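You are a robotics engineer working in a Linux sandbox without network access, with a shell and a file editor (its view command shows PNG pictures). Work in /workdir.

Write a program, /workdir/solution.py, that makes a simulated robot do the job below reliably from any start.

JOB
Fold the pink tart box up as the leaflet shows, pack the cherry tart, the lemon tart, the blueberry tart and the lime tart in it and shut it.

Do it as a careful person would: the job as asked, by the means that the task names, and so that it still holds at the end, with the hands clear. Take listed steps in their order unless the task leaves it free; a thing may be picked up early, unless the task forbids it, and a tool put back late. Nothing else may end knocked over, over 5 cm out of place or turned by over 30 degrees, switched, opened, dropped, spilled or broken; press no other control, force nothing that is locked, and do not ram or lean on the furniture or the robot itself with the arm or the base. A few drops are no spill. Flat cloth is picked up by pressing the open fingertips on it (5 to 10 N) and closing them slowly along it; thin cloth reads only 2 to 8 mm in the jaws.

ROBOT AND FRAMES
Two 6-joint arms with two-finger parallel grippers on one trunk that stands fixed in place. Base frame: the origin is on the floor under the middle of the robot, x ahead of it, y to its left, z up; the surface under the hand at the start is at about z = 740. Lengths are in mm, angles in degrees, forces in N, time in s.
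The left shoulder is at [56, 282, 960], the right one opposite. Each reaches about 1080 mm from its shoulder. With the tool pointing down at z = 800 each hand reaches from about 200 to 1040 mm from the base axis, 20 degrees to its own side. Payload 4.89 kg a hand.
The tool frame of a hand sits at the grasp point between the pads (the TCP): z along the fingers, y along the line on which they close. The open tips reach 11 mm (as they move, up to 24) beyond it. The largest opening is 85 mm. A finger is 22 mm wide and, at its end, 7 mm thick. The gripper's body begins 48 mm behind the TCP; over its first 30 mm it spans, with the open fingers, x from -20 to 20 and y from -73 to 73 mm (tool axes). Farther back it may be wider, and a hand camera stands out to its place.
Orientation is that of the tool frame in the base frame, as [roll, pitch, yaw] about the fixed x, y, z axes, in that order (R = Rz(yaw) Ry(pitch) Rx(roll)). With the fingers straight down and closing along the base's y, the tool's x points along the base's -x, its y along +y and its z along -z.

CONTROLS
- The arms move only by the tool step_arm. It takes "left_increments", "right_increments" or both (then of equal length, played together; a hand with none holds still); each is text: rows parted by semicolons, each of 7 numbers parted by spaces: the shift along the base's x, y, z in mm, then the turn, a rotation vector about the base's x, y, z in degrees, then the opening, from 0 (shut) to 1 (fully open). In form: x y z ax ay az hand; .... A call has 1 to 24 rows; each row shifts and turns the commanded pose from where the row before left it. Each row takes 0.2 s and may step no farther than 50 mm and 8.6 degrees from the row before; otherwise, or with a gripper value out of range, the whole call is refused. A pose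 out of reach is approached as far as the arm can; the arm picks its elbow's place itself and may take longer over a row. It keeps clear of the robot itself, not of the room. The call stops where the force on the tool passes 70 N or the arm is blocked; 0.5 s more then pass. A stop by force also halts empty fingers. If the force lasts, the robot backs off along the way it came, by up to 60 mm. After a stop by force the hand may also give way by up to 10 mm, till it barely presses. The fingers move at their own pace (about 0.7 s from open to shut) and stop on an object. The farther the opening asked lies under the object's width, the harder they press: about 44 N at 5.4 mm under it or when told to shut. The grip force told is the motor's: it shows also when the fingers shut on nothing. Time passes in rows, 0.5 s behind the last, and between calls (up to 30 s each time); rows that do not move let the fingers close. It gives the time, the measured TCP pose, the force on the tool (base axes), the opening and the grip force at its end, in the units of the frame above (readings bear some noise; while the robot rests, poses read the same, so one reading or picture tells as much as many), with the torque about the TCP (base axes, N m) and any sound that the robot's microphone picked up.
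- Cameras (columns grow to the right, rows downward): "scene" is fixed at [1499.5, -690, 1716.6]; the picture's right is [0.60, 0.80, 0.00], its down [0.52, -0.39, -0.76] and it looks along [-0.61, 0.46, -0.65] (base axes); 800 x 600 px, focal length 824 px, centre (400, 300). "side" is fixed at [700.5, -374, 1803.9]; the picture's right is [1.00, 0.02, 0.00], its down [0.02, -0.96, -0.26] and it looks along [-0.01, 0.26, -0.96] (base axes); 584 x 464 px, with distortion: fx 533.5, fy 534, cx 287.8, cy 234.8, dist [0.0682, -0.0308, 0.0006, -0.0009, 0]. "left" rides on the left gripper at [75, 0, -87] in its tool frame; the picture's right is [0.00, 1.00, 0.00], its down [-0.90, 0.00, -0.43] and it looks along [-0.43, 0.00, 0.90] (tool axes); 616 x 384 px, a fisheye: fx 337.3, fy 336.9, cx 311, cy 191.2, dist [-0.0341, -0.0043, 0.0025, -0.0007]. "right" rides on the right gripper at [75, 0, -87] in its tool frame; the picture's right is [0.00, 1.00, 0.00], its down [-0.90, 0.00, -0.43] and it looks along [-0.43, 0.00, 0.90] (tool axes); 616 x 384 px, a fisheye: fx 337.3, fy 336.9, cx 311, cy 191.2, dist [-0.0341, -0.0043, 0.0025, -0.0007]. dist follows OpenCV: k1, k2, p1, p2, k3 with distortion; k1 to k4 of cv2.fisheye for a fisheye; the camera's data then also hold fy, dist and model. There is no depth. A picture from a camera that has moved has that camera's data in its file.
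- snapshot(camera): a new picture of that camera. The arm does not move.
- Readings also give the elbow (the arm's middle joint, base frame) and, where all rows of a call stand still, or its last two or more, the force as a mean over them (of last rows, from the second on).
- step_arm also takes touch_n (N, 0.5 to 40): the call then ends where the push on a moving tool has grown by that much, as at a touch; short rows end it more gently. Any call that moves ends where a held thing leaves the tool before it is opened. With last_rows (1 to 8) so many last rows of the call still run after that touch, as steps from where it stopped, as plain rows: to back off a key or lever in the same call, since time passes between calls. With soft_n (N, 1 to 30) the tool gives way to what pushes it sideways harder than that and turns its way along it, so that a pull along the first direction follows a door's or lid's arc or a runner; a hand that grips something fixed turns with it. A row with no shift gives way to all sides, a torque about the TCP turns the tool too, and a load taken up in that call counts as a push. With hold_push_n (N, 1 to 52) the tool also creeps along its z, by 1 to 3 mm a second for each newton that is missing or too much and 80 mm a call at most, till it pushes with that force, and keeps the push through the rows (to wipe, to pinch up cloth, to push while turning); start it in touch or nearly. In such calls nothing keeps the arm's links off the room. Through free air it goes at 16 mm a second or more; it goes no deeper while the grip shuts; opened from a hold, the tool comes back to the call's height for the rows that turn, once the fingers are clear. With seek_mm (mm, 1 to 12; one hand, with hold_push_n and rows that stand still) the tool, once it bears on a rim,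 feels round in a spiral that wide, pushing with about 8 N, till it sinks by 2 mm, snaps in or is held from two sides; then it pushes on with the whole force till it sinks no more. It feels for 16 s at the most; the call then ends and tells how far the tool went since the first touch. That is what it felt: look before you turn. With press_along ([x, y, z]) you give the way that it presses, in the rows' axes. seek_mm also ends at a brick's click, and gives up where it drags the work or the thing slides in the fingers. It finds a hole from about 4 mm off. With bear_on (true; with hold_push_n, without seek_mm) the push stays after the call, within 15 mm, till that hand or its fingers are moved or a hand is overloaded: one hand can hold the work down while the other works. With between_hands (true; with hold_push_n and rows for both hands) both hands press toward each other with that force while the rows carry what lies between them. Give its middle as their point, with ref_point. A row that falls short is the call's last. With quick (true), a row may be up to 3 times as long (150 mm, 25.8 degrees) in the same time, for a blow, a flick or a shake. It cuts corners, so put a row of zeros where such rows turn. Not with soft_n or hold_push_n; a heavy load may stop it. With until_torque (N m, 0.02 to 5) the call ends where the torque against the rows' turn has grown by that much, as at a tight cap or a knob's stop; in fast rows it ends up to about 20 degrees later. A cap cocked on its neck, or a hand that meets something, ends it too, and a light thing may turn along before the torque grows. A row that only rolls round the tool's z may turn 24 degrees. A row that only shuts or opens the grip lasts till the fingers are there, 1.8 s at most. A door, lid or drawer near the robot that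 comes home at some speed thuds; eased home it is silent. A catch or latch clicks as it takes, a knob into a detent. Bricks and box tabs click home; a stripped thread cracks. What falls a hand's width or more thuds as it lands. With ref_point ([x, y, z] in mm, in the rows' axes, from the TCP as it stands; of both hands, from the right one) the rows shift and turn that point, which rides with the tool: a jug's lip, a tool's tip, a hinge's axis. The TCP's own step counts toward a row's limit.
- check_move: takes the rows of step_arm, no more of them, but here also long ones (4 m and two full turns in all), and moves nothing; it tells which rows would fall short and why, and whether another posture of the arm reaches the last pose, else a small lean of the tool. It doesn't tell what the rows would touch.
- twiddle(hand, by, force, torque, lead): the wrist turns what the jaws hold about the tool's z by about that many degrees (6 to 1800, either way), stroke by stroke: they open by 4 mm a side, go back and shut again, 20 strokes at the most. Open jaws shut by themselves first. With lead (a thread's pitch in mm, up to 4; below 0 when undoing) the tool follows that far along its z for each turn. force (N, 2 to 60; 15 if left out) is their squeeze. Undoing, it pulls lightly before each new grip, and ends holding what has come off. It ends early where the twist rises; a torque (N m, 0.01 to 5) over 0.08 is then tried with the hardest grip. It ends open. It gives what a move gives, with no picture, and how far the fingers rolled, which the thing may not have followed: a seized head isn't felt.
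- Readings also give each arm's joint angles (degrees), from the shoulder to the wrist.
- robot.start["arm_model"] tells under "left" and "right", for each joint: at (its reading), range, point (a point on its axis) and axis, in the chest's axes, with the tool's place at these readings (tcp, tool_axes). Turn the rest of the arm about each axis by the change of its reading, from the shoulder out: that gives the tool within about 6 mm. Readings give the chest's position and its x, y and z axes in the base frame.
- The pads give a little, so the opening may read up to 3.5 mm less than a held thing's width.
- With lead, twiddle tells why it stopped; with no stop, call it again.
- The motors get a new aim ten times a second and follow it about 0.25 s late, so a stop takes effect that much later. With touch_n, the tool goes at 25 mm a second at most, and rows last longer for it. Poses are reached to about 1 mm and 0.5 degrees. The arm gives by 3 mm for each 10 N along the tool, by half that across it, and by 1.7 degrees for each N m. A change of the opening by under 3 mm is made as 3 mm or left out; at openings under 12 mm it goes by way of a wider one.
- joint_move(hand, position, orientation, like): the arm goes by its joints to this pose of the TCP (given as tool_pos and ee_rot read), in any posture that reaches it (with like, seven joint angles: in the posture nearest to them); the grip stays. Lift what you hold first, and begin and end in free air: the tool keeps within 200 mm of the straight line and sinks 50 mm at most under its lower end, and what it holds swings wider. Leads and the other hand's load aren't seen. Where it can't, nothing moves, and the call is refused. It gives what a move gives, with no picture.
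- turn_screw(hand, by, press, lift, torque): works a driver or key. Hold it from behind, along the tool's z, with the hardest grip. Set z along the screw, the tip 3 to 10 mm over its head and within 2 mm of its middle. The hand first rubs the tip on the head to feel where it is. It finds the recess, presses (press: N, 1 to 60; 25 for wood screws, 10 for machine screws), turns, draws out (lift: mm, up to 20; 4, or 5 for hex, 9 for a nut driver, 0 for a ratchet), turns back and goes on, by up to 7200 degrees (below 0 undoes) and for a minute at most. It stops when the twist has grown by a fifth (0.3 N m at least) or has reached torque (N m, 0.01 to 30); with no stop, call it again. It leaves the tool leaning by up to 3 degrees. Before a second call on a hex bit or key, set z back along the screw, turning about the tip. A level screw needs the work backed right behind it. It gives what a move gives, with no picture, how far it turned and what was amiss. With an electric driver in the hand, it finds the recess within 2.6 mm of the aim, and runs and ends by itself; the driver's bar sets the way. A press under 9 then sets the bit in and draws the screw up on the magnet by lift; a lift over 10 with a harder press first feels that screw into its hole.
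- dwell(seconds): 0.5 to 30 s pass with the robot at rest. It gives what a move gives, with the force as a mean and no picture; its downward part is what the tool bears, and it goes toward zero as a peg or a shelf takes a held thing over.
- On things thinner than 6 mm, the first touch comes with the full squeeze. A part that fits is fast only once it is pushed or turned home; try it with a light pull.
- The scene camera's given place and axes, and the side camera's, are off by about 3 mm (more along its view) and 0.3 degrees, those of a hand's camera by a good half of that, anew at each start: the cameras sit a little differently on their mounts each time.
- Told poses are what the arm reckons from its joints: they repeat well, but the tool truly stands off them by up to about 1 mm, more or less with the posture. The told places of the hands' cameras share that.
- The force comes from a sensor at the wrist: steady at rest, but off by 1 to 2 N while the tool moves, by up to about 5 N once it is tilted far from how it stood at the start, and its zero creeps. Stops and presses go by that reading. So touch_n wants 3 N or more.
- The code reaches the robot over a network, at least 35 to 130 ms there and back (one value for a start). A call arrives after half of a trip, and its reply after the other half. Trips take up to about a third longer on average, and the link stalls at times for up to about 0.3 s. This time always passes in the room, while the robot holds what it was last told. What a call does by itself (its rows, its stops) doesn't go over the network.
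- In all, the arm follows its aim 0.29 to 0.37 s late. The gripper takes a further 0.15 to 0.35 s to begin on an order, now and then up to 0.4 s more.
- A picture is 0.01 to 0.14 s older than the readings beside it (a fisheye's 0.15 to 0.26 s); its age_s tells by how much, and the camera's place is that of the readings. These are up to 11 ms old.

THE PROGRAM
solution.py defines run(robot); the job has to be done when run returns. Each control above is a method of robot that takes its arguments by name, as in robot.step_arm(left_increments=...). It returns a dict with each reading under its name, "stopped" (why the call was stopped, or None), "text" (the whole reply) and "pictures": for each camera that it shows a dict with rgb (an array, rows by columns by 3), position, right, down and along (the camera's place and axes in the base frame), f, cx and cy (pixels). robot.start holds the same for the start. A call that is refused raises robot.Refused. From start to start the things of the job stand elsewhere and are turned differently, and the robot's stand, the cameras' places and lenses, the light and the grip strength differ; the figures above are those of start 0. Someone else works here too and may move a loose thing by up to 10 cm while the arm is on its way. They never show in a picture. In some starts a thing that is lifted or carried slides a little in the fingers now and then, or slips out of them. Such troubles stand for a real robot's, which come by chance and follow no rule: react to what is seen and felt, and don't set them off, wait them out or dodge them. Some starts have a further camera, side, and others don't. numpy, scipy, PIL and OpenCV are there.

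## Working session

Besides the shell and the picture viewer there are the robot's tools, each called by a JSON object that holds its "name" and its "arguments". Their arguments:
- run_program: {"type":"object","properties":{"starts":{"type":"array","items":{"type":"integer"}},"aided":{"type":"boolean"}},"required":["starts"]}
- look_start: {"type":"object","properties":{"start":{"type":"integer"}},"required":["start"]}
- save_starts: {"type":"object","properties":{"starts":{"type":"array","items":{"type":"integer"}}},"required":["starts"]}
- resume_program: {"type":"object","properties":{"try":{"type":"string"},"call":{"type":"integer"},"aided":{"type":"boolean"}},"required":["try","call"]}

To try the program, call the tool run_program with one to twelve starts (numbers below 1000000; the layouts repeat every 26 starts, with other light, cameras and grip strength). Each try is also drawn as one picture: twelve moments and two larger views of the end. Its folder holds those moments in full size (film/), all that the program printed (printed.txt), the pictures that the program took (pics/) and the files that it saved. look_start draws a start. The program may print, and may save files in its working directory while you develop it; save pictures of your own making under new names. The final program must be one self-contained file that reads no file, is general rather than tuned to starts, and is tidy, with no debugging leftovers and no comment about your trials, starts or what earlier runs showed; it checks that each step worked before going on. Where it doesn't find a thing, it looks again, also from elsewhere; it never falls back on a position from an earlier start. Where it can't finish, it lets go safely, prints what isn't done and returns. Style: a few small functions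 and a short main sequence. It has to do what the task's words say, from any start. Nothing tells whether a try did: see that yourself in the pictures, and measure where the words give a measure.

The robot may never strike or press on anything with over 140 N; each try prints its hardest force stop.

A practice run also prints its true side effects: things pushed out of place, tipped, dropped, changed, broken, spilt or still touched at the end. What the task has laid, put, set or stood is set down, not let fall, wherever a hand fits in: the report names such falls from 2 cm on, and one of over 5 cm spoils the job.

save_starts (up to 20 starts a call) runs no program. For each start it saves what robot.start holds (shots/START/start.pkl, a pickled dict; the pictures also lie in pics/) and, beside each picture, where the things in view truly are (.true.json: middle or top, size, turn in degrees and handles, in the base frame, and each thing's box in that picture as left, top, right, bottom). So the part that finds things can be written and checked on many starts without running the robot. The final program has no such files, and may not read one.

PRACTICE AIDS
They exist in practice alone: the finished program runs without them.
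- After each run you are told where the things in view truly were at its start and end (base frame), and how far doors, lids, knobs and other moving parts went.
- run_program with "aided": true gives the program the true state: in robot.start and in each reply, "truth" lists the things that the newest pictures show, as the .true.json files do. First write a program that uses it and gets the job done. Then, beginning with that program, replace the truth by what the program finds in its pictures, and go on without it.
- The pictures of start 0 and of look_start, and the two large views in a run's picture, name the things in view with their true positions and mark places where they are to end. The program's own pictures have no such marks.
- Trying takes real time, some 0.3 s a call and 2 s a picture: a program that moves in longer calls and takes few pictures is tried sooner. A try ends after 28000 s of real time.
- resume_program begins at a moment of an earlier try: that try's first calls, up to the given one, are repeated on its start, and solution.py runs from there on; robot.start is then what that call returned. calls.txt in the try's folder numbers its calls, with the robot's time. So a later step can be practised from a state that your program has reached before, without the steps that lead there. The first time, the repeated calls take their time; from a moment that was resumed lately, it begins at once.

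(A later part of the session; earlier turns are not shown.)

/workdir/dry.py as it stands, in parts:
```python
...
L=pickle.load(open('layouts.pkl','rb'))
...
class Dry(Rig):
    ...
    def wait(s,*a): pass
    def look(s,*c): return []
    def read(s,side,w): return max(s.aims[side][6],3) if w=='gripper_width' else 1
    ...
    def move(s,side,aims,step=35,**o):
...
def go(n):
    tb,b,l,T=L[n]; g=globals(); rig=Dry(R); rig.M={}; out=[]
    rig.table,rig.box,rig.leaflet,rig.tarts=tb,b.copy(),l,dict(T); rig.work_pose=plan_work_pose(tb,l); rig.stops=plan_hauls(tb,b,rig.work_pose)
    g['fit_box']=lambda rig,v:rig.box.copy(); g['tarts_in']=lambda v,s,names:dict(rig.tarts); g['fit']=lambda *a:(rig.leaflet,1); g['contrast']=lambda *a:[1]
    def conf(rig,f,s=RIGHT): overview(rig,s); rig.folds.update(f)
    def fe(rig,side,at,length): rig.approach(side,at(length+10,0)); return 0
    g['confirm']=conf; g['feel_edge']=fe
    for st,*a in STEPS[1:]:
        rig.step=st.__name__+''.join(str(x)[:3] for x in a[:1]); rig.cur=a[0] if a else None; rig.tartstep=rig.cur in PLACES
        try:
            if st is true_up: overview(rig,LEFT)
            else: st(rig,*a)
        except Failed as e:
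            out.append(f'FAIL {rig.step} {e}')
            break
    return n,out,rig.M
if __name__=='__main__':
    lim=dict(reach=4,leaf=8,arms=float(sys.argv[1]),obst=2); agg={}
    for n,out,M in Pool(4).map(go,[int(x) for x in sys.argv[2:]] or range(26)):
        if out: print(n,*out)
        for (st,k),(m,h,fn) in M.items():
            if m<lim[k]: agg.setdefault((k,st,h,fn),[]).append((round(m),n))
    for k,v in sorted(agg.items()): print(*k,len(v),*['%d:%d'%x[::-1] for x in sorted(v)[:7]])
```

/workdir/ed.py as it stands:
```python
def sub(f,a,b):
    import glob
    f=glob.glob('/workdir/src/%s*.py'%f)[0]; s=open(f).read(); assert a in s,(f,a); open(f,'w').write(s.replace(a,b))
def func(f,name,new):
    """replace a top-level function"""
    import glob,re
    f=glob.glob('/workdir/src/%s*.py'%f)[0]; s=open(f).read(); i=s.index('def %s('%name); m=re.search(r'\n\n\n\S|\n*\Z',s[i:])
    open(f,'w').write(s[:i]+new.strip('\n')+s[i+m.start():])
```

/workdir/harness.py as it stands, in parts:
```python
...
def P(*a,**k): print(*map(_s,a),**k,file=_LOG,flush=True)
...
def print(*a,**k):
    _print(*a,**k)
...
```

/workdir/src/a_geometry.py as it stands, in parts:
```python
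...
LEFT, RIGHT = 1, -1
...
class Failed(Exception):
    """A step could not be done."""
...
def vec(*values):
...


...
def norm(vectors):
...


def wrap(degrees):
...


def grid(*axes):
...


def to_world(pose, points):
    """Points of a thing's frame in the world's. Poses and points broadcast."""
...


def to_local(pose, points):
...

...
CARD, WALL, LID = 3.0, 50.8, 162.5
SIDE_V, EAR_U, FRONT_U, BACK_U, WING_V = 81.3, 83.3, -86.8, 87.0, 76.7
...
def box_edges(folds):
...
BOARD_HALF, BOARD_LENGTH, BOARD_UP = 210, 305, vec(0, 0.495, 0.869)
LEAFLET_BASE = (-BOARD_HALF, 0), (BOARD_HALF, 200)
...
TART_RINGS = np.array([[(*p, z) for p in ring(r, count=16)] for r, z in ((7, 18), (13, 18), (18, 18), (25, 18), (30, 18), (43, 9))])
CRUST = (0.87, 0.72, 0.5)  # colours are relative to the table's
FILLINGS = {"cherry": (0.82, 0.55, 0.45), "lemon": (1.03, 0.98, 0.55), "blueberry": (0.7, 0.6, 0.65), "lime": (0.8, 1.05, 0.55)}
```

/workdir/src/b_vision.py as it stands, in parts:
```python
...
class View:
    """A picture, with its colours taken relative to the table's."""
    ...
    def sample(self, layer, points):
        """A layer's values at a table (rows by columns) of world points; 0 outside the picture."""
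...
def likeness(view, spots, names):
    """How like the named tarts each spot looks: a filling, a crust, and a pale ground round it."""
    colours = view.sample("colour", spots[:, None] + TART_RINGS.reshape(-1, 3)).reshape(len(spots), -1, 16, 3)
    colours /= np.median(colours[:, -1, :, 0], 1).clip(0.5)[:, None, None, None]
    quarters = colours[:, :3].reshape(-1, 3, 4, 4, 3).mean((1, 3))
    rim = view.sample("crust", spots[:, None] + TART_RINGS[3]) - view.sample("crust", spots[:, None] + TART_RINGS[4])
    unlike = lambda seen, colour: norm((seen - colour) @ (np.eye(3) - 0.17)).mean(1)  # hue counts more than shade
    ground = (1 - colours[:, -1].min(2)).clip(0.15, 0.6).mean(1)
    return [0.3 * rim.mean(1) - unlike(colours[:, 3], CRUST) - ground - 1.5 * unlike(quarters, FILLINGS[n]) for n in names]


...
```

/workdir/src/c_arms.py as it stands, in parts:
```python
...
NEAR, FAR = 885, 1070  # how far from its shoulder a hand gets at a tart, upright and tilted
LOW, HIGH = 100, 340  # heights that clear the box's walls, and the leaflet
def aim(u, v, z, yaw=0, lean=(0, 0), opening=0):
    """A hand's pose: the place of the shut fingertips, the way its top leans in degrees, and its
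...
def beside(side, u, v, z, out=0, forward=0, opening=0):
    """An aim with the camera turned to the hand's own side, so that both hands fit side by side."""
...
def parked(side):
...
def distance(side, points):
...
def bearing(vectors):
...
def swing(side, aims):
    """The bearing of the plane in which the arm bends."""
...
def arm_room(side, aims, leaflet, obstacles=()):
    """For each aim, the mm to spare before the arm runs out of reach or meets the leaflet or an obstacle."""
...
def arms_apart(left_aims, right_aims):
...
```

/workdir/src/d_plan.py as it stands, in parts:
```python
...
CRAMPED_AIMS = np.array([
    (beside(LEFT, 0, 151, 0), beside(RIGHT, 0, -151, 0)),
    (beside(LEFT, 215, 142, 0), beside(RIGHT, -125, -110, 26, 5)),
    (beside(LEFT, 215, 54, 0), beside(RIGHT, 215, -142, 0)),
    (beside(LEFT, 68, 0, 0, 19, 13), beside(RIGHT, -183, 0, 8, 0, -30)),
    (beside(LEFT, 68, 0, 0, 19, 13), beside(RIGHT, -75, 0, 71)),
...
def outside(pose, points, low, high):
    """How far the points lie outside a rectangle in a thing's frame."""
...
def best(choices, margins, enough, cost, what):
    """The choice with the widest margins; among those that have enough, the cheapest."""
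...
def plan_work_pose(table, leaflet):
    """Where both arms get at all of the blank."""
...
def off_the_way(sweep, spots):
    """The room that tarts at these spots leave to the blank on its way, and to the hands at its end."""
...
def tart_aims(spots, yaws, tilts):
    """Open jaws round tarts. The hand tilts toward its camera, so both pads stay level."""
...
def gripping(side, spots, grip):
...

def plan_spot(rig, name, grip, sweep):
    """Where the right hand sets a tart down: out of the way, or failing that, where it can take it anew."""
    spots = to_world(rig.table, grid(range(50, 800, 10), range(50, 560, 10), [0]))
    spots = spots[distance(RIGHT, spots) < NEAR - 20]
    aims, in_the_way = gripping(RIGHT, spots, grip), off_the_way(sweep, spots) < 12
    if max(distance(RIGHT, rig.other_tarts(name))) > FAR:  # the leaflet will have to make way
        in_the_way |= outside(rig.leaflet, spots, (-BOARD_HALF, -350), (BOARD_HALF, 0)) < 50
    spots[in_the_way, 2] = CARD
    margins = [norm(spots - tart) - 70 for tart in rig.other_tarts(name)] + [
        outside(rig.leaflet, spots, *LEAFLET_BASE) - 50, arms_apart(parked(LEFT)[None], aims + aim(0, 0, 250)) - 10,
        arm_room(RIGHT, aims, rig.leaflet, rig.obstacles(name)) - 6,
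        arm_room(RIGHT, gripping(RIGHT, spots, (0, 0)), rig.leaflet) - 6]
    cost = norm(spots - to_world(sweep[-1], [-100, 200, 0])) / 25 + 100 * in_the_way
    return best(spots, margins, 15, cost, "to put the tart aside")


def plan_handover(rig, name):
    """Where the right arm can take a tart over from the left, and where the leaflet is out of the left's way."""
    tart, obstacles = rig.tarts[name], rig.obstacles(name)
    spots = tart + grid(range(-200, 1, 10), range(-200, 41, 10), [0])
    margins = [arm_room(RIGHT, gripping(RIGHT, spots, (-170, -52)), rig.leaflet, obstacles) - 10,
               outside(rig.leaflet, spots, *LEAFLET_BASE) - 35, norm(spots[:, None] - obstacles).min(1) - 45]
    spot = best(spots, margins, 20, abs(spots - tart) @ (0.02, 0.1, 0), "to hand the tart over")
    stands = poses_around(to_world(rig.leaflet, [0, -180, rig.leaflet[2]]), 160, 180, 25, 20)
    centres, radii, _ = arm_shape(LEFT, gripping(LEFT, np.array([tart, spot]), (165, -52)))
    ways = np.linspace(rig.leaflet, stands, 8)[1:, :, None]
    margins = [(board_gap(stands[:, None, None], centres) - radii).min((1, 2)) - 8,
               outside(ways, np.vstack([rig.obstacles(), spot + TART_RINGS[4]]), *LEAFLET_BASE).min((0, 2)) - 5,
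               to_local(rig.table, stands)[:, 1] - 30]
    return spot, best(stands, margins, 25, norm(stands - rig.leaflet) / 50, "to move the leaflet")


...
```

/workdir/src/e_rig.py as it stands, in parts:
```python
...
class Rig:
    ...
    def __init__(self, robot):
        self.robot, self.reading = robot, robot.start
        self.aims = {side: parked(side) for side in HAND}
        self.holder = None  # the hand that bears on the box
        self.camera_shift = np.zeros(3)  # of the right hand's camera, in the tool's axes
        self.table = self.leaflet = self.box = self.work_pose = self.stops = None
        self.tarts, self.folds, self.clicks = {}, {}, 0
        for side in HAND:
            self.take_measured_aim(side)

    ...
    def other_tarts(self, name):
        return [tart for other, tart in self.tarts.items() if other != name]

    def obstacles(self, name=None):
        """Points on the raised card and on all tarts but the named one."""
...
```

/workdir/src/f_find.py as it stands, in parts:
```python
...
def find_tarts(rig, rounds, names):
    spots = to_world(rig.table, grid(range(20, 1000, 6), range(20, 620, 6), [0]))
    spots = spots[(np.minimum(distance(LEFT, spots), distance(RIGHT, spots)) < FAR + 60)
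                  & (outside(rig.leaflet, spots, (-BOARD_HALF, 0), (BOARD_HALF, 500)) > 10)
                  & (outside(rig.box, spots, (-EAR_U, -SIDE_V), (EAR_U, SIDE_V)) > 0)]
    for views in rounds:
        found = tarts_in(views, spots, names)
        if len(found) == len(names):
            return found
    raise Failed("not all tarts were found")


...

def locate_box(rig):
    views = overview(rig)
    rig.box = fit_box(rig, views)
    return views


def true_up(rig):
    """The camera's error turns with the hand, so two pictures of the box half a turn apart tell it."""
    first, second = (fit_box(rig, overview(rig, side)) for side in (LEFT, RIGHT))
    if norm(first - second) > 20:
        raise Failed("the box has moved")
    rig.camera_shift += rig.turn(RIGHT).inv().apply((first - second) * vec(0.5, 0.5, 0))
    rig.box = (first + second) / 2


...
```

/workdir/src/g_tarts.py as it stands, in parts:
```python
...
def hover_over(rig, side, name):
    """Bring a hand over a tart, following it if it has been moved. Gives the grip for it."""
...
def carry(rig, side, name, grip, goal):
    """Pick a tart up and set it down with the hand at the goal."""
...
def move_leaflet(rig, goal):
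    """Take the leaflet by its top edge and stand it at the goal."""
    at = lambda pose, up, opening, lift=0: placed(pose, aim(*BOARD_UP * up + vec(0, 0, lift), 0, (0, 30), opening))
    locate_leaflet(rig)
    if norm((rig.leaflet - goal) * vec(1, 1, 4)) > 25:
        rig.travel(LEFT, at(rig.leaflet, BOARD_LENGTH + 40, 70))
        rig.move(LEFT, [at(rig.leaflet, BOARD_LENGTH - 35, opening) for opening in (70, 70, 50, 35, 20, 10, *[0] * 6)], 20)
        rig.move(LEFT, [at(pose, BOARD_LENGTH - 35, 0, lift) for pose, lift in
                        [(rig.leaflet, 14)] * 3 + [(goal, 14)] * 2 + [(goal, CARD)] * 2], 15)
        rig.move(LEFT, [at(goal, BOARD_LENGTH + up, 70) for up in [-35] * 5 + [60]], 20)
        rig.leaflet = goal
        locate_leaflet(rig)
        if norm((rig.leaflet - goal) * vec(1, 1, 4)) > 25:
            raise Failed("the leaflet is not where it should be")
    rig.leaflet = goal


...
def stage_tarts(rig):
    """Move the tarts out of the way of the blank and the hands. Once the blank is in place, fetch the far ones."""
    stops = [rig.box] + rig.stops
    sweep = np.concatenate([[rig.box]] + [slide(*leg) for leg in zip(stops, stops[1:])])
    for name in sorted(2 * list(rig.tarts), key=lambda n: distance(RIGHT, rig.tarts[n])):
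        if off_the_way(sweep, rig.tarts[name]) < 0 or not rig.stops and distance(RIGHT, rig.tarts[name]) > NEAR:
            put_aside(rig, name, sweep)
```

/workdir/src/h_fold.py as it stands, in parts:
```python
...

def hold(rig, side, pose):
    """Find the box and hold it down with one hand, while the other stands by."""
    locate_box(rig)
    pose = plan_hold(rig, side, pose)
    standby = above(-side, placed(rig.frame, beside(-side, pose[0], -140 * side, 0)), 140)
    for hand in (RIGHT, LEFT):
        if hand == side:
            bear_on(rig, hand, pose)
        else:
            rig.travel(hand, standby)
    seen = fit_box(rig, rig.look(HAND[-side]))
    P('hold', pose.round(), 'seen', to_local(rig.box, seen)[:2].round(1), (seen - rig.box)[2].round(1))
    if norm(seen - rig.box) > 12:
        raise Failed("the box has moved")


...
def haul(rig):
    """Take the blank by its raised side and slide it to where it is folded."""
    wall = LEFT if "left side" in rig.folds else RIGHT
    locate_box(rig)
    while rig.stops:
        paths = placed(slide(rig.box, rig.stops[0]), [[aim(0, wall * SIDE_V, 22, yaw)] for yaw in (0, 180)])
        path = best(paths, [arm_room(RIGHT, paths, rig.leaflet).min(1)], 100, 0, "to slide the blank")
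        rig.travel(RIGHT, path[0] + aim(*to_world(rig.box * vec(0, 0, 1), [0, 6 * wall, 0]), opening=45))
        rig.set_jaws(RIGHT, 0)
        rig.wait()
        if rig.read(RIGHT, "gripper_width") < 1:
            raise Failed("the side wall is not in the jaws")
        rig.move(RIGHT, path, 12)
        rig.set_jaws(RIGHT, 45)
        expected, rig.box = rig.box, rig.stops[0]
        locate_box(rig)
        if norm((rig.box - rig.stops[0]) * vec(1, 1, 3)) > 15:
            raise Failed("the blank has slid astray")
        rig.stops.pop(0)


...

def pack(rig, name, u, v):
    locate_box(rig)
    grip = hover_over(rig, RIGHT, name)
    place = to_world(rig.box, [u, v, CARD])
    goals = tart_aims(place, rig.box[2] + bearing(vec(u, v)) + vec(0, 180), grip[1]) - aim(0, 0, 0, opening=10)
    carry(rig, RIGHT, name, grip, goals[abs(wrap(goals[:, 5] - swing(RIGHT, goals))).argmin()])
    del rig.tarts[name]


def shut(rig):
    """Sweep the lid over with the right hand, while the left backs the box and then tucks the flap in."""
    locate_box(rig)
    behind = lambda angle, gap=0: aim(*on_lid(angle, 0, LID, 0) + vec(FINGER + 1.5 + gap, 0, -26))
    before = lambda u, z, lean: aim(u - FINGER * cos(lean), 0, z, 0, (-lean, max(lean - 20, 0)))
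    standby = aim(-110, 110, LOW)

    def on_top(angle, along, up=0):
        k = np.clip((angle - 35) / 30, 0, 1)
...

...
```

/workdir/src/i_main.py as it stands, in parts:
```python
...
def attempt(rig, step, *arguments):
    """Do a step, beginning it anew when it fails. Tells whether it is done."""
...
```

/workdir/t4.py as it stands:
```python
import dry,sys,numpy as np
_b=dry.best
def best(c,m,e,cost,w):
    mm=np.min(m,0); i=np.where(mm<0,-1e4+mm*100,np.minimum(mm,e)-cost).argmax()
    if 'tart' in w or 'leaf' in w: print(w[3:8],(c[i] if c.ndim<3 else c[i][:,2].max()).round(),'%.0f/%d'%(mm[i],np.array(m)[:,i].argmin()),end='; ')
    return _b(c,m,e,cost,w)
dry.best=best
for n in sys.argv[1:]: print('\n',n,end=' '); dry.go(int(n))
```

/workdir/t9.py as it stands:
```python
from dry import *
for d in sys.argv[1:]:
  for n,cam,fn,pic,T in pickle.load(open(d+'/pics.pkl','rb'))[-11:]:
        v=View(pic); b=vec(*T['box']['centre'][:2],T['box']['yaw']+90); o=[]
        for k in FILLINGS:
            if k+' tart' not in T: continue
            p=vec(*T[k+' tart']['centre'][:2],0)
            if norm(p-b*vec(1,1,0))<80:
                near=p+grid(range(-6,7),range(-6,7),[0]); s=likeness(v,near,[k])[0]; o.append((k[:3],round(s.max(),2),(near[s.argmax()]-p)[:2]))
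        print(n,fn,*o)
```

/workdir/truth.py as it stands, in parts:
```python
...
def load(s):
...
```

View /workdir/v.png

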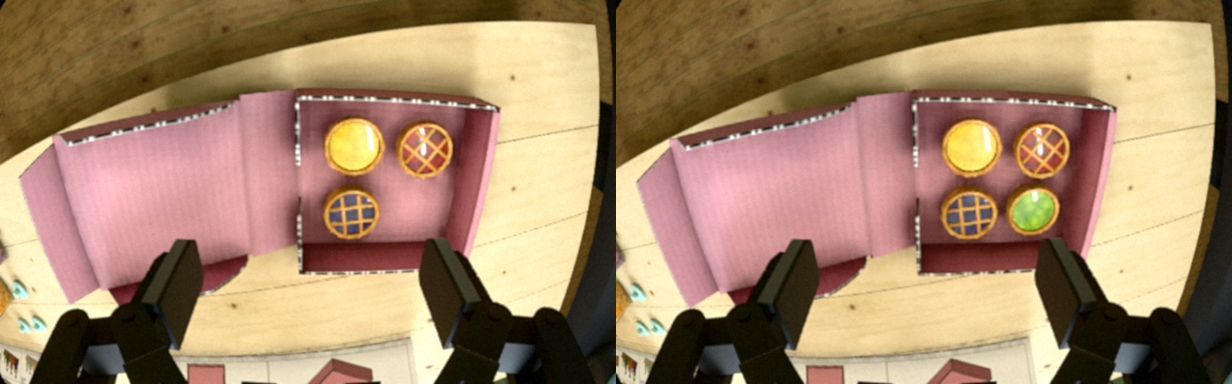

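```bash
cd /workdir && python3 - <<'E'
from ed import *
sub('b','''    colours /= np.median(''','''    colours[view.sample("pink", spots[:, None] + TART_RINGS[-1]) > 0, -1] = 1
    colours /= np.median(''')
sub('b','a filling, a crust, and a pale ground round it','a filling, a crust, and a pale or pink ground round it')
E
python3 t9.py runs/05[23]* | grep overview | sed 's/np.float64//g; s/array//g'; cat > t10.py <<'E'
from dry import *
import collections
def f(d):
  o=[]
  for n,cam,fn,pic,T in pickle.load(open(d+'/pics.pkl','rb')):
    if cam=='scene' or fn not in('hover_over','look_round','overview'): continue
    v=View(pic); spots=grid(range(200,1100,8),range(-450,300,8),[0]); pos={k:vec(*T[k+' tart']['centre'][:2],0) for k in FILLINGS if k+' tart' in T}
    spots=spots[np.min([norm(spots-p) for p in pos.values()],0)>30]
    s=np.array(likeness(v,spots,list(FILLINGS))); i,j=np.unravel_index(s.argmax(),s.shape); near=spots[j]+grid(range(-6,7),range(-6,7),[0])
    o.append((round(float(likeness(v,near,list(FILLINGS))[i].max()),2),d[5:],n,list(FILLINGS)[i][:3]))
  return o
print(sorted(sum(Pool(4).map(f,sys.argv[1:]),[]))[-6:])
E
OMP_NUM_THREADS=1 python3 t10.py runs/05[124]*; OMP_NUM_THREADS=1 python3 t4.py 1 23 0; python3 -c "
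import pickle;L=pickle.load(open('/workdir/layouts.pkl','rb'));print(L[1])"
```

```text
 1 grip  [ 0. 35.] 43/0; grip  [ 0. 35.] 43/0; put t [419. 140.   0.] 20/5; carry 24.0 39/1; grip  [-165.  -58.] 14/0; grip  [-165.  -58.] 14/0; put t [400. 300.   0.] 15/6; carry 37.0 -6/0; 
 23 grip  [0. 0.] 81/0; grip  [0. 0.] 81/0; put t [332. 175.   0.] 15/5; carry 19.0 15/0; grip  [30.  0.] 25/0; grip  [30.  0.] 25/0; put t [302. 255.   0.] 15/0; carry 29.0 7/0; grip  [ 0. 35.] 63/0; grip  [ 0. 35.] 63/0; put t [301. 345.   0.] 14/5; carry 34.0 10/0; grip  [-180.  -58.] 14/0; grip  [-180.  -58.] 14/0; put t [462. 116.   3.] 15/5; carry 30.0 1/0; grip  [0. 0.] 48/0; grip  [0. 0.] 48/0; put t [532. 136.   0.] 13/3; carry 19.0 38/1; grip  [20.  0.] 26/0; carry 69.0 9/0; grip  [-5.  0.] 27/0; carry 68.0 9/0; grip  [-5.  0.] 26/0; carry 68.0 11/0; grip  [5. 0.] 26/0; carry 69.0 11/0; 
 0 grip  [0. 0.] 48/0; grip  [0. 0.] 48/0; put t [384. 150.   0.] 15/3; carry 19.0 39/0; grip  [0. 0.] 132/0; grip  [0. 0.] 132/0; put t [354. 240.   0.] 15/5; carry 29.0 12/0; grip  [-155.  -45.] 33/0; grip  [-155.  -45.] 33/0; put t [304. 310.   0.] 16/1; carry 35.0 10/0; grip  [-180.  -58.] -164/0; hand  [964. 146.   0.] 30/0; move  [685. -80.  -1.] 25/1; grip  [165. -45.] 26/0; carry 25.0 38/0; grip  [-165.  -52.] 29/0; put t [474. 130.   0.] 3/3; carry 26.0 16/1; grip  [-85.   0.] 21/0; carry 69.0 9/0; grip  [75.  0.] 25/0; carry 68.0 11/0; grip  [20.  0.] 26/0; carry 67.0 10/0; grip  [0. 0.] 61/0; carry 69.0 10/0; (array([ 1.98750e+02, -2.39375e+02, -9.37500e-02]), array([567.67820636,  -2.47421656,  -7.34375   ]), array([689.18003288, 164.08577282,  -4.90625   ]), {'cherry': array([314., 158.,   0.]), 'lemon': array([271., -53.,   0.]), 'blueberry': array([968., 156.,   0.]), 'lime': array([1049.,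 -115.,    0.])})Traceback (most recent call last):
  File "/workdir/t9.py", line 9, in <module>
    near=p+grid(range(-6,7),range(-6,7),[0]); s=likeness(v,near,[k])[0]; o.append((k[:3],round(s.max(),2),(near[s.argmax()]-p)[:2]))
                                                ~~~~~~~~^^^^^^^^^^^^
  File "<string>", line 209, in likeness
IndexError: boolean index did not match indexed array along axis 1; size of axis is 6 but size of corresponding boolean axis is 16
multiprocessing.pool.RemoteTraceback: 
"""
Traceback (most recent call last):
  File "/workdir/t10.py", line 9, in f
    s=np.array(likeness(v,spots,list(FILLINGS))); i,j=np.unravel_index(s.argmax(),s.shape); near=spots[j]+grid(range(-6,7),range(-6,7),[0])
               ~~~~~~~~^^^^^^^^^^^^^^^^^^^^^^^^
  File "<string>", line 209, in likeness
IndexError: boolean index did not match indexed array along axis 1; size of axis is 6 but size of corresponding boolean axis is 16
"""

The above exception was the direct cause of the following exception:

Traceback (most recent call last):
  File "/workdir/t10.py", line 12, in <module>
    print(sorted(sum(Pool(4).map(f,sys.argv[1:]),[]))[-6:])
                     ~~~~~~~~~~~^^^^^^^^^^^^^^^^
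IndexError: boolean index did not match indexed array along axis 1; size of axis is 6 but size of corresponding boolean axis is 16
```

```bash
cd /workdir && python3 - <<'E'
from ed import *
sub('b','''colours[view.sample("pink", spots[:, None] + TART_RINGS[-1]) > 0, -1] = 1''','''colours[:, -1][view.sample("pink", spots[:, None] + TART_RINGS[-1]) > 0] = 1''')
func('d','plan_spot','''
def plan_spot(rig, name, grip, sweep):
    """Where the right hand sets a tart down: out of the way, or failing that, where it can take it anew.
    A hand that lies almost flat only draws the tart in a little."""
    flat = grip[1] < 0
    spots = to_world(rig.table, grid(range(50, 950, 10), range(50, 560, 10), [0]))
    spots = spots[distance(RIGHT, spots) < (FAR - 50 if flat else NEAR - 20)]
    aims, in_the_way = gripping(RIGHT, spots, grip), off_the_way(sweep, spots) < 12
    if max(distance(RIGHT, rig.other_tarts(name))) > FAR:  # the leaflet will have to make way
        in_the_way |= outside(rig.leaflet, spots, (-BOARD_HALF, -350), (BOARD_HALF, 0)) < 50
    spots[in_the_way, 2] = CARD
    margins = [norm(spots - tart) - 70 for tart in rig.other_tarts(name)] + [
        outside(rig.leaflet, spots, *LEAFLET_BASE) - 50, arms_apart(parked(LEFT)[None], aims + aim(0, 0, 250)) - 10,
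        arm_room(RIGHT, aims, rig.leaflet, rig.obstacles(name)) - 6,
        arm_room(RIGHT, gripping(RIGHT, spots, (0, 35 * flat)), rig.leaflet) - 6]
    cost = norm(spots - rig.tarts[name]) if flat else norm(spots - to_world(sweep[-1], [-100, 200, 0])) + 2500 * in_the_way
    return best(spots, margins, 15, cost / 25, "to put the tart aside")
''')
sub('g',"sorted(2 * list(rig.tarts)","sorted(3 * list(rig.tarts)")
E
python3 t9.py runs/05[23]* | grep overview | sed 's/np.float64//g; s/array//g';OMP_NUM_THREADS=1 python3 t10.py runs/05[124]*; OMP_NUM_THREADS=1 python3 dry.py 9
```

```text
354 overview ('che', (0.01), ([2., 1.]))
373 overview ('che', (-0.06), ([3., 1.])) ('lem', (-0.03), ([0., 2.]))
391 overview ('che', (-0.03), ([2., 1.])) ('lem', (-0.05), ([1., 1.])) ('blu', (-0.16), ([0., 5.]))
410 overview ('che', (-0.09), ([2., 1.])) ('lem', (-0.01), ([0., 1.])) ('blu', (-0.25), ([1., 0.])) ('lim', (-0.35), ([2., 2.]))
418 overview ('che', (-0.1), ([2., 1.])) ('lem', (0.01), ([0., 1.])) ('blu', (-0.32), ([1., 0.])) ('lim', (-0.32), ([ 2., -1.]))
426 overview ('che', (-0.12), ([3., 1.])) ('lem', (-0.03), ([0., 2.])) ('blu', (-0.29), ([1., 0.])) ('lim', (-0.31), ([ 2., -1.]))
434 overview ('che', (-0.16), ([ 3., -1.])) ('lem', (-0.05), ([0., 1.])) ('blu', (-0.24), ([1., 0.])) ('lim', (-0.3), ([2., 2.]))
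410 overview ('che', (-0.12), ([2., 1.])) ('lem', (-0.13), ([0., 1.])) ('blu', (-0.12), ([1., 0.])) ('lim', (-0.29), ([2., 0.]))
430 overview ('che', (-1.24), ([-6., -3.])) ('lem', (-1.3), ([4., 1.])) ('blu', (-0.82), ([-6., -1.])) ('lim', (-1.24), ([-6., -1.]))
[(-0.35, '051_start13', 136, 'blu'), (-0.35, '054_start66', 184, 'blu'), (-0.34, '054_start35', 114, 'blu'), (-0.34, '054_start66', 13, 'blu'), (-0.33, '054_start35', 211, 'blu'), (-0.27, '054_start35', 87, 'che')]
arms fold_front r fe/travel 3 15:-7 14:-2 4:3
arms shut r shut 1 25:8
arms stage_tarts r locate_leaflet/travel 1 5:7
arms stage_tarts r travel/rise 1 23:3
leaf fold_ears1 l bend_ear/travel 1 12:-2
leaf stage_tarts l move_leaflet 4 0:-14 2:-14 5:-14 25:-14
```

```bash
cd /workdir && python3 - <<'E'
from ed import *
func('b','likeness','''
def likeness(view, spots, names):
    """How like the named tarts each spot looks: a filling, a crust, and a pale or pink ground round it."""
    points = spots[:, None] + TART_RINGS.reshape(-1, 3)
    colours = view.sample("colour", points).reshape(len(spots), -1, 16, 3)
    pink, crust = (view.sample(layer, points).reshape(len(spots), -1, 16) for layer in ("pink", "crust"))
    colours[:, -1][pink[:, -1] > 0] = 1
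    colours /= np.median(colours[:, -1, :, 0], 1).clip(0.5)[:, None, None, None]
    quarters = colours[:, :3].reshape(-1, 3, 4, 4, 3).mean((1, 3))
    rim = 0.3 * (crust[:, 3] - crust[:, 4]) - 0.5 * pink[:, 3].clip(0)
    unlike = lambda seen, colour: norm((seen - colour) @ (np.eye(3) - 0.17)).mean(1)  # hue counts more than shade
    ground = (1 - colours[:, -1].min(2)).clip(0.15, 0.6).mean(1)
    return [rim.mean(1) - unlike(colours[:, 3], CRUST) - ground - 1.5 * unlike(quarters, FILLINGS[n]) for n in names]
''')
E
python3 t9.py runs/05[23]* | grep overview | sed 's/np.float64//g; s/array//g' | sed -n '3,4p;8p';OMP_NUM_THREADS=1 python3 t10.py runs/05[124]*; cat > t11.py <<'E'
from dry import *
o=[]
for d in sys.argv[1:]:
  for n,cam,fn,pic,T in pickle.load(open(d+'/pics.pkl','rb')):
    if fn!='hover_over': continue
    v=View(pic); c=np.array(pic['position']); a=np.array(pic['along']); c=c+a*(740-c[2])/a[2]
    k=min([k for k in FILLINGS if k+' tart' in T],key=lambda k:norm(c[:2]-T[k+' tart']['centre'][:2]))
    near=vec(*T[k+' tart']['centre'][:2],0)+grid(range(-8,9),range(-8,9),[0]); o.append((round(float(likeness(v,near,[k])[0].max()),2),d[5:],n,k[:3]))
print(len(o),sorted(o)[:5])
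E
python3 t11.py runs/05[124]*
```

```text
391 overview ('che', (-0.07), ([2., 1.])) ('lem', (-0.05), ([1., 1.])) ('blu', (-0.16), ([0., 5.]))
410 overview ('che', (-0.13), ([2., 1.])) ('lem', (-0.01), ([0., 1.])) ('blu', (-0.26), ([-1.,  4.])) ('lim', (-0.35), ([2., 2.]))
410 overview ('che', (-0.28), ([2., 1.])) ('lem', (-0.16), ([0., 1.])) ('blu', (-0.19), ([0., 1.])) ('lim', (-0.3), ([1., 0.]))
[(-0.44, '051_start13', 12, 'che'), (-0.43, '054_start26', 10, 'lem'), (-0.36, '054_start35', 106, 'che'), (-0.35, '054_start66', 21, 'lem'), (-0.33, '054_start35', 21, 'che'), (-0.28, '054_start35', 87, 'che')]
23 [(-2.12, '051_start13', 129, 'che'), (-0.3, '054_start66', 100, 'lim'), (-0.15, '052_start13', 357, 'lem'), (-0.08, '051_start13', 39, 'lem'), (-0.06, '054_start35', 134, 'lim')]
```

```bash
cd /workdir && python3 - <<'E'
from ed import *
sub('d',"""    (beside(LEFT, 0, 151, 0), beside(RIGHT, 0, -151, 0)),
""","""    (beside(LEFT, 0, 151, 0), beside(RIGHT, 0, -151, 0)),
    (beside(LEFT, 110, 115, 26, 5), beside(RIGHT, 0, -40, 0, 10)),
    (beside(LEFT, -110, 115, 26, 5), beside(RIGHT, 0, -40, 0, 10)),
""")
sub('d',"""    (beside(LEFT, 68, 0, 0, 19, 13), beside(RIGHT, -183""","""    (beside(LEFT, 68, 0, 0, 19, 13), aim(-214, 0, LOW)),
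    (beside(LEFT, 68, 0, 0, 19, 13), beside(RIGHT, -183""")
sub('d',"arms_apart(parked(LEFT)[None], aims + aim(0, 0, 250)) - 10","arms_apart(parked(LEFT)[None], aims + aim(0, 0, HIGH)) - 10")
sub('e',"self.tarts, self.folds, self.clicks = {}, {}, 0","self.tarts, self.packed, self.folds, self.clicks = {}, [], {}, 0")
sub('e',"if other != name]","if other != name] + self.packed")
sub('f','''
                  & (outside(rig.box, spots, (-EAR_U, -SIDE_V), (EAR_U, SIDE_V)) > 0)]''',''']''')
sub('h','''def hold(rig, side, pose):
    """Find the box and hold it down with one hand, while the other stands by."""
    locate_box(rig)
''','''def ready_box(rig):
    """Find the box. If it has been moved, clear the tarts out of its way and fetch it back."""
    locate_box(rig)
    if rig.stops:
        stage_tarts(rig)
    elif norm((rig.box - rig.work_pose) * vec(1, 1, 3)) > 25:
        rig.stops = [rig.work_pose]
        attempt(rig, haul)
        rig.stops = []


def hold(rig, side, pose):
    """Hold the box down with one hand, while the other stands by."""
    ready_box(rig)
''')
sub('h','''        raise Failed("the box has moved")
''','''        raise Failed("the box has moved")
    rig.move(-side, [standby - aim(0, 0, 40)])
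''')
sub('h',"-140 * side, 0)), 140)","-140 * side, 0)), LOW + 40)")
sub('h','''    locate_box(rig)
    while rig.stops:
''','''    locate_box(rig)
    stage_tarts(rig)
    while rig.stops:
''')
sub('h',"expected, rig.box = rig.box, rig.stops[0]","rig.box = rig.stops[0]")
func('h','pack','''
def pack(rig, name, u, v):
    ready_box(rig)
    grip = hover_over(rig, RIGHT, name)
    place = to_world(rig.box, [u, v, CARD])
    goals = tart_aims(place, rig.box[2] + bearing(vec(u, v)) + vec(0, 180), grip[1]) - aim(0, 0, 0, opening=10)
    carry(rig, RIGHT, name, grip, goals[abs(wrap(goals[:, 5] - swing(RIGHT, goals))).argmin()])
    (view,), near = locate_box(rig), vec(u, v, CARD) + grid(*[range(-10, 11, 2)] * 2, [0])
    P('packed', name, likeness(view, to_world(rig.box, near), [name])[0].max())
    if likeness(view, to_world(rig.box, near), [name])[0].max() < -0.7:
        raise Failed(f"the {name} tart is not in its place")
    rig.packed.append(rig.tarts.pop(name))
''')
sub('h','''then tucks the flap in."""
    locate_box(rig)''','''then tucks the flap in."""
    ready_box(rig)''')
E
sed -i "s/g\['contrast'\]=lambda \*a:\[1\]/g['contrast']=lambda *a:[1]; g['likeness']=lambda *a:np.ones((1,1))/; s/def look(s,\*c): return \[\]/def look(s,*c): return [0]/" dry.py; OMP_NUM_THREADS=1 python3 dry.py 9
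```

```text
5 FAIL stage_tarts no room to move the leaflet
arms fold_front r lock_front 1 15:4
arms shut r shut 2 12:7 25:8
arms stage_tarts r travel/rise 1 23:3
leaf stage_tarts l move_leaflet 3 0:-14 2:-14 25:-14
obst fold_front r raise_front 1 20:1
reach fold_wing1 l crease 1 14:2
```

```bash
cd /workdir && OMP_NUM_THREADS=1 python3 t4.py 5; echo; python3 - <<'E'
from dry import *
for n in range(26):
    tb,b,l,T=L[n]; f=lambda p:'%d,%d'%tuple(to_local(tb,p*vec(1,1,0))[:2])
    print(n,'T %d,%d,%d'%tuple(tb),'B',f(b),round(wrap(b[2]-tb[2])),'L',f(l),round(l[2]-tb[2]),'|',*['%s(%d)'%(f(t),distance(RIGHT,t)) for t in T.values()])
E
```

```text
 5 grip  [0. 0.] 132/0; grip  [0. 0.] 132/0; put t [329. 285.   0.] 15/0; carry 19.0 25/0; grip  [0. 0.] 36/0; grip  [0. 0.] 36/0; put t [449. 235.   3.] 22/3; carry 22.0 39/0; grip  [0. 0.] 36/0; grip  [0. 0.] 36/0; put t [449. 235.   3.] 22/3; carry 22.0 47/1; grip  [0. 0.] 36/0; grip  [0. 0.] 36/0; put t [449. 235.   3.] 22/3; carry 22.0 47/1; grip  [-180.  -58.] -172/0; hand  [965. 153.   0.] 21/0; move  [449. -53. -25.] -5/1; 
0 T 234,-239,0 B 402,243 -15 L 415,420 -1 | 80,54(346) 197,63(444) 850,385(1170) 716,372(1047)
1 T 198,-239,0 B 368,237 -7 L 489,404 -5 | 114,397(631) 71,186(423) 768,396(1075) 850,125(1034)
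2 T 246,-190,0 B 345,262 -17 L 461,400 -7 | 72,139(450) 91,338(632) 802,258(1102) 708,93(951)
3 T 190,-341,0 B 467,226 0 L 507,411 8 | 91,101(285) 198,374(560) 837,339(1054) 667,45(807)
4 T 254,-36,-44 B 406,165 -17 L 449,386 -8 | 135,176(587) 134,368(779) 841,71(860) 864,259(995)
5 T 247,-94,0 B 450,237 22 L 359,403 0 | 136,104(538) 52,299(669) 746,78(1016) 836,249(1174)
6 T 205,-243,0 B 380,210 -27 L 570,387 3 | 75,194(431) 87,314(543) 859,116(1047) 653,294(928)
7 T 195,-242,0 B 335,148 -24 L 526,420 0 | 102,115(376) 62,289(506) 756,296(1009) 761,132(948)
8 T 215,-239,0 B 409,244 6 L 377,404 -4 | 141,161(452) 86,309(546) 714,82(909) 821,170(1038)
9 T 215,-299,0 B 521,228 169 L 378,402 -9 | 114,64(327) 108,256(459) 774,197(982) 749,406(1047)
10 T 211,-237,0 B 357,234 -4 L 494,386 3 | 122,132(417) 189,428(699) 774,137(979) 717,335(1011)
11 T 200,-285,0 B 371,180 -20 L 499,390 7 | 143,85(359) 129,308(519) 760,204(961) 805,363(1068)
12 T 209,-345,0 B 382,200 -2 L 357,390 9 | 45,271(397) 92,136(320) 838,106(1004) 744,426(1024)
13 T 183,-240,0 B 406,153 -1 L 500,383 -2 | 135,107(385) 156,272(531) 836,90(996) 841,284(1070)
14 T 190,-180,-44 B 445,165 16 L 356,414 5 | 166,165(436) 131,257(521) 835,87(835) 868,340(994)
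15 T 322,35,-45 B 344,158 7 L 464,369 0 | 86,146(655) 63,359(869) 775,72(862) 865,194(1011)
16 T 204,-239,0 B 337,262 -2 L 542,388 -6 | 69,56(319) 54,279(501) 854,170(1058) 743,93(929)
17 T 213,-242,0 B 436,132 -23 L 501,387 4 | 147,116(420) 140,383(633) 682,315(970) 775,306(1047)
18 T 208,-238,0 B 345,209 -32 L 454,412 -1 | 109,143(415) 144,376(630) 791,54(968) 747,377(1055)
19 T 204,-291,0 B 338,223 -14 L 464,412 1 | 155,54(350) 46,103(299) 753,240(969) 720,133(902)
20 T 196,-230,0 B 403,162 4 L 349,367 -3 | 76,167(416) 88,271(513) 865,120(1047) 843,274(1083)
21 T 255,-243,0 B 359,151 -6 L 425,381 -6 | 103,138(434) 152,329(613) 623,306(950) 763,313(1076)
22 T 196,-342,0 B 453,220 -155 L 500,414 1 | 67,118(282) 169,433(595) 732,106(888) 861,217(1040)
23 T 253,-195,0 B 380,154 7 L 353,388 -3 | 86,170(484) 137,296(617) 785,79(1025) 786,230(1080)
24 T 203,-234,0 B 400,230 -3 L 531,417 2 | 177,110(436) 92,322(560) 792,47(963) 823,227(1050)
25 T 210,-292,0 B 421,219 0 L 521,367 0 | 45,80(285) 125,157(396) 804,122(986) 824,366(1092)
```

```bash
cd /workdir && nproc && python3 - <<'E'
from ed import *
sub('d','''    if max(distance(RIGHT, rig.other_tarts(name))) > FAR:  # the leaflet will have to make way
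        in_the_way |= outside(rig.leaflet, spots, (-BOARD_HALF, -350), (BOARD_HALF, 0)) < 50
''','')
sub('d','''    ways = np.linspace(rig.leaflet, stands, 8)[1:, :, None]
''','')
sub('d',"outside(ways, np.vstack([rig.obstacles(), spot + TART_RINGS[4]]), *LEAFLET_BASE).min((0, 2)) - 5","outside(stands[:, None], np.vstack([rig.obstacles(), spot + TART_RINGS[4]]), *LEAFLET_BASE).min(1) - 5")
sub('g',"[(rig.leaflet, 14)] * 3 + [(goal, 14)] * 2","[(rig.leaflet, 36)] * 3 + [(goal, 36)] * 2")
sub('g',"by its top edge and stand it","by its top edge, lift it over the tarts and stand it")
from dry import *
rng=np.random.default_rng(0); L={n:L[n] for n in range(26)}; U=rng.uniform
while len(L)<126:
    tb=L[rng.integers(26)][0]+rng.normal(0,1,3)*(12,12,.5); W=lambda p:to_world(tb,p)+tb*vec(0,0,1)
    b=W(vec(U(330,500),U(130,265),U(-32,25)+180*(U()<.1))); l=W(vec(U(345,570),U(365,422),U(-9,9)))
    E=to_world(b,box_edges({})[:,0])
    if outside(l,E,*LEAFLET_BASE).min()<8 or to_local(tb,E)[:,1].min()<-90: continue
    T={}
    for k,r in zip(FILLINGS,[(45,200)]*2+[(620,870)]*2):
        for _ in range(100):
            p=to_world(tb,[U(*r),U(45,430),0])
            if norm(E-p).min()>40 and outside(b,p,(-194,-80),(345,80))>0 and outside(l,p,*LEAFLET_BASE)>45 and all(norm(p-q)>90 for q in T.values()) and min(distance(1,p),distance(-1,p))<1060: T[k]=p; break
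    if len(T)==4: L[len(L)]=(tb,b,l,T)
pickle.dump(L,open('layouts.pkl','wb'))
E
python3 - <<'E'
s=open('/workdir/dry.py').read()
s=s.replace("[int(x) for x in sys.argv[2:]] or range(26)","eval(sys.argv[2]) if len(sys.argv)>2 else range(26),1")
s=s.replace("lim=dict(reach=4,leaf=8,arms=float(sys.argv[1]),obst=2)","lim=dict(reach=1,leaf=3,arms=float(sys.argv[1]),obst=0)").replace("if m<lim[k]:","if m<lim[k] and fn!='move_leaflet':")
s=s.replace("; rig.work_pose=plan_work_pose(tb,l); rig.stops","\n    try: rig.work_pose=plan_work_pose(tb,l)\n    except Failed as e: return n,[e],{}\n    rig.stops")
open('/workdir/dry.py','w').write(s)
E
time OMP_NUM_THREADS=1 python3 dry.py 3 'range(126)'
```

```text
2
70 FAIL stage_tarts no room to move the leaflet
120 FAIL stage_tarts no room to carry the tart
arms fold_side-1 r overview/travel 4 52:-22 105:-6 92:-1 38:3
arms packblu r hover_over/travel 1 52:-25
arms packche r hover_over/travel 1 52:-1
arms stage_tarts r carry/rise 1 52:-9
leaf fold_side1 l fe/travel 1 107:-2
reach fold_ears-1 r bend_ear/travel 1 107:-7
reach stage_tarts l carry 2 122:-33 46:1
real	5m14.646s
user	9m22.003s
sys	0m53.627s
```

```bash
cd /workdir && Q="'all'" ./R - 0
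```

```text
(no output)
```

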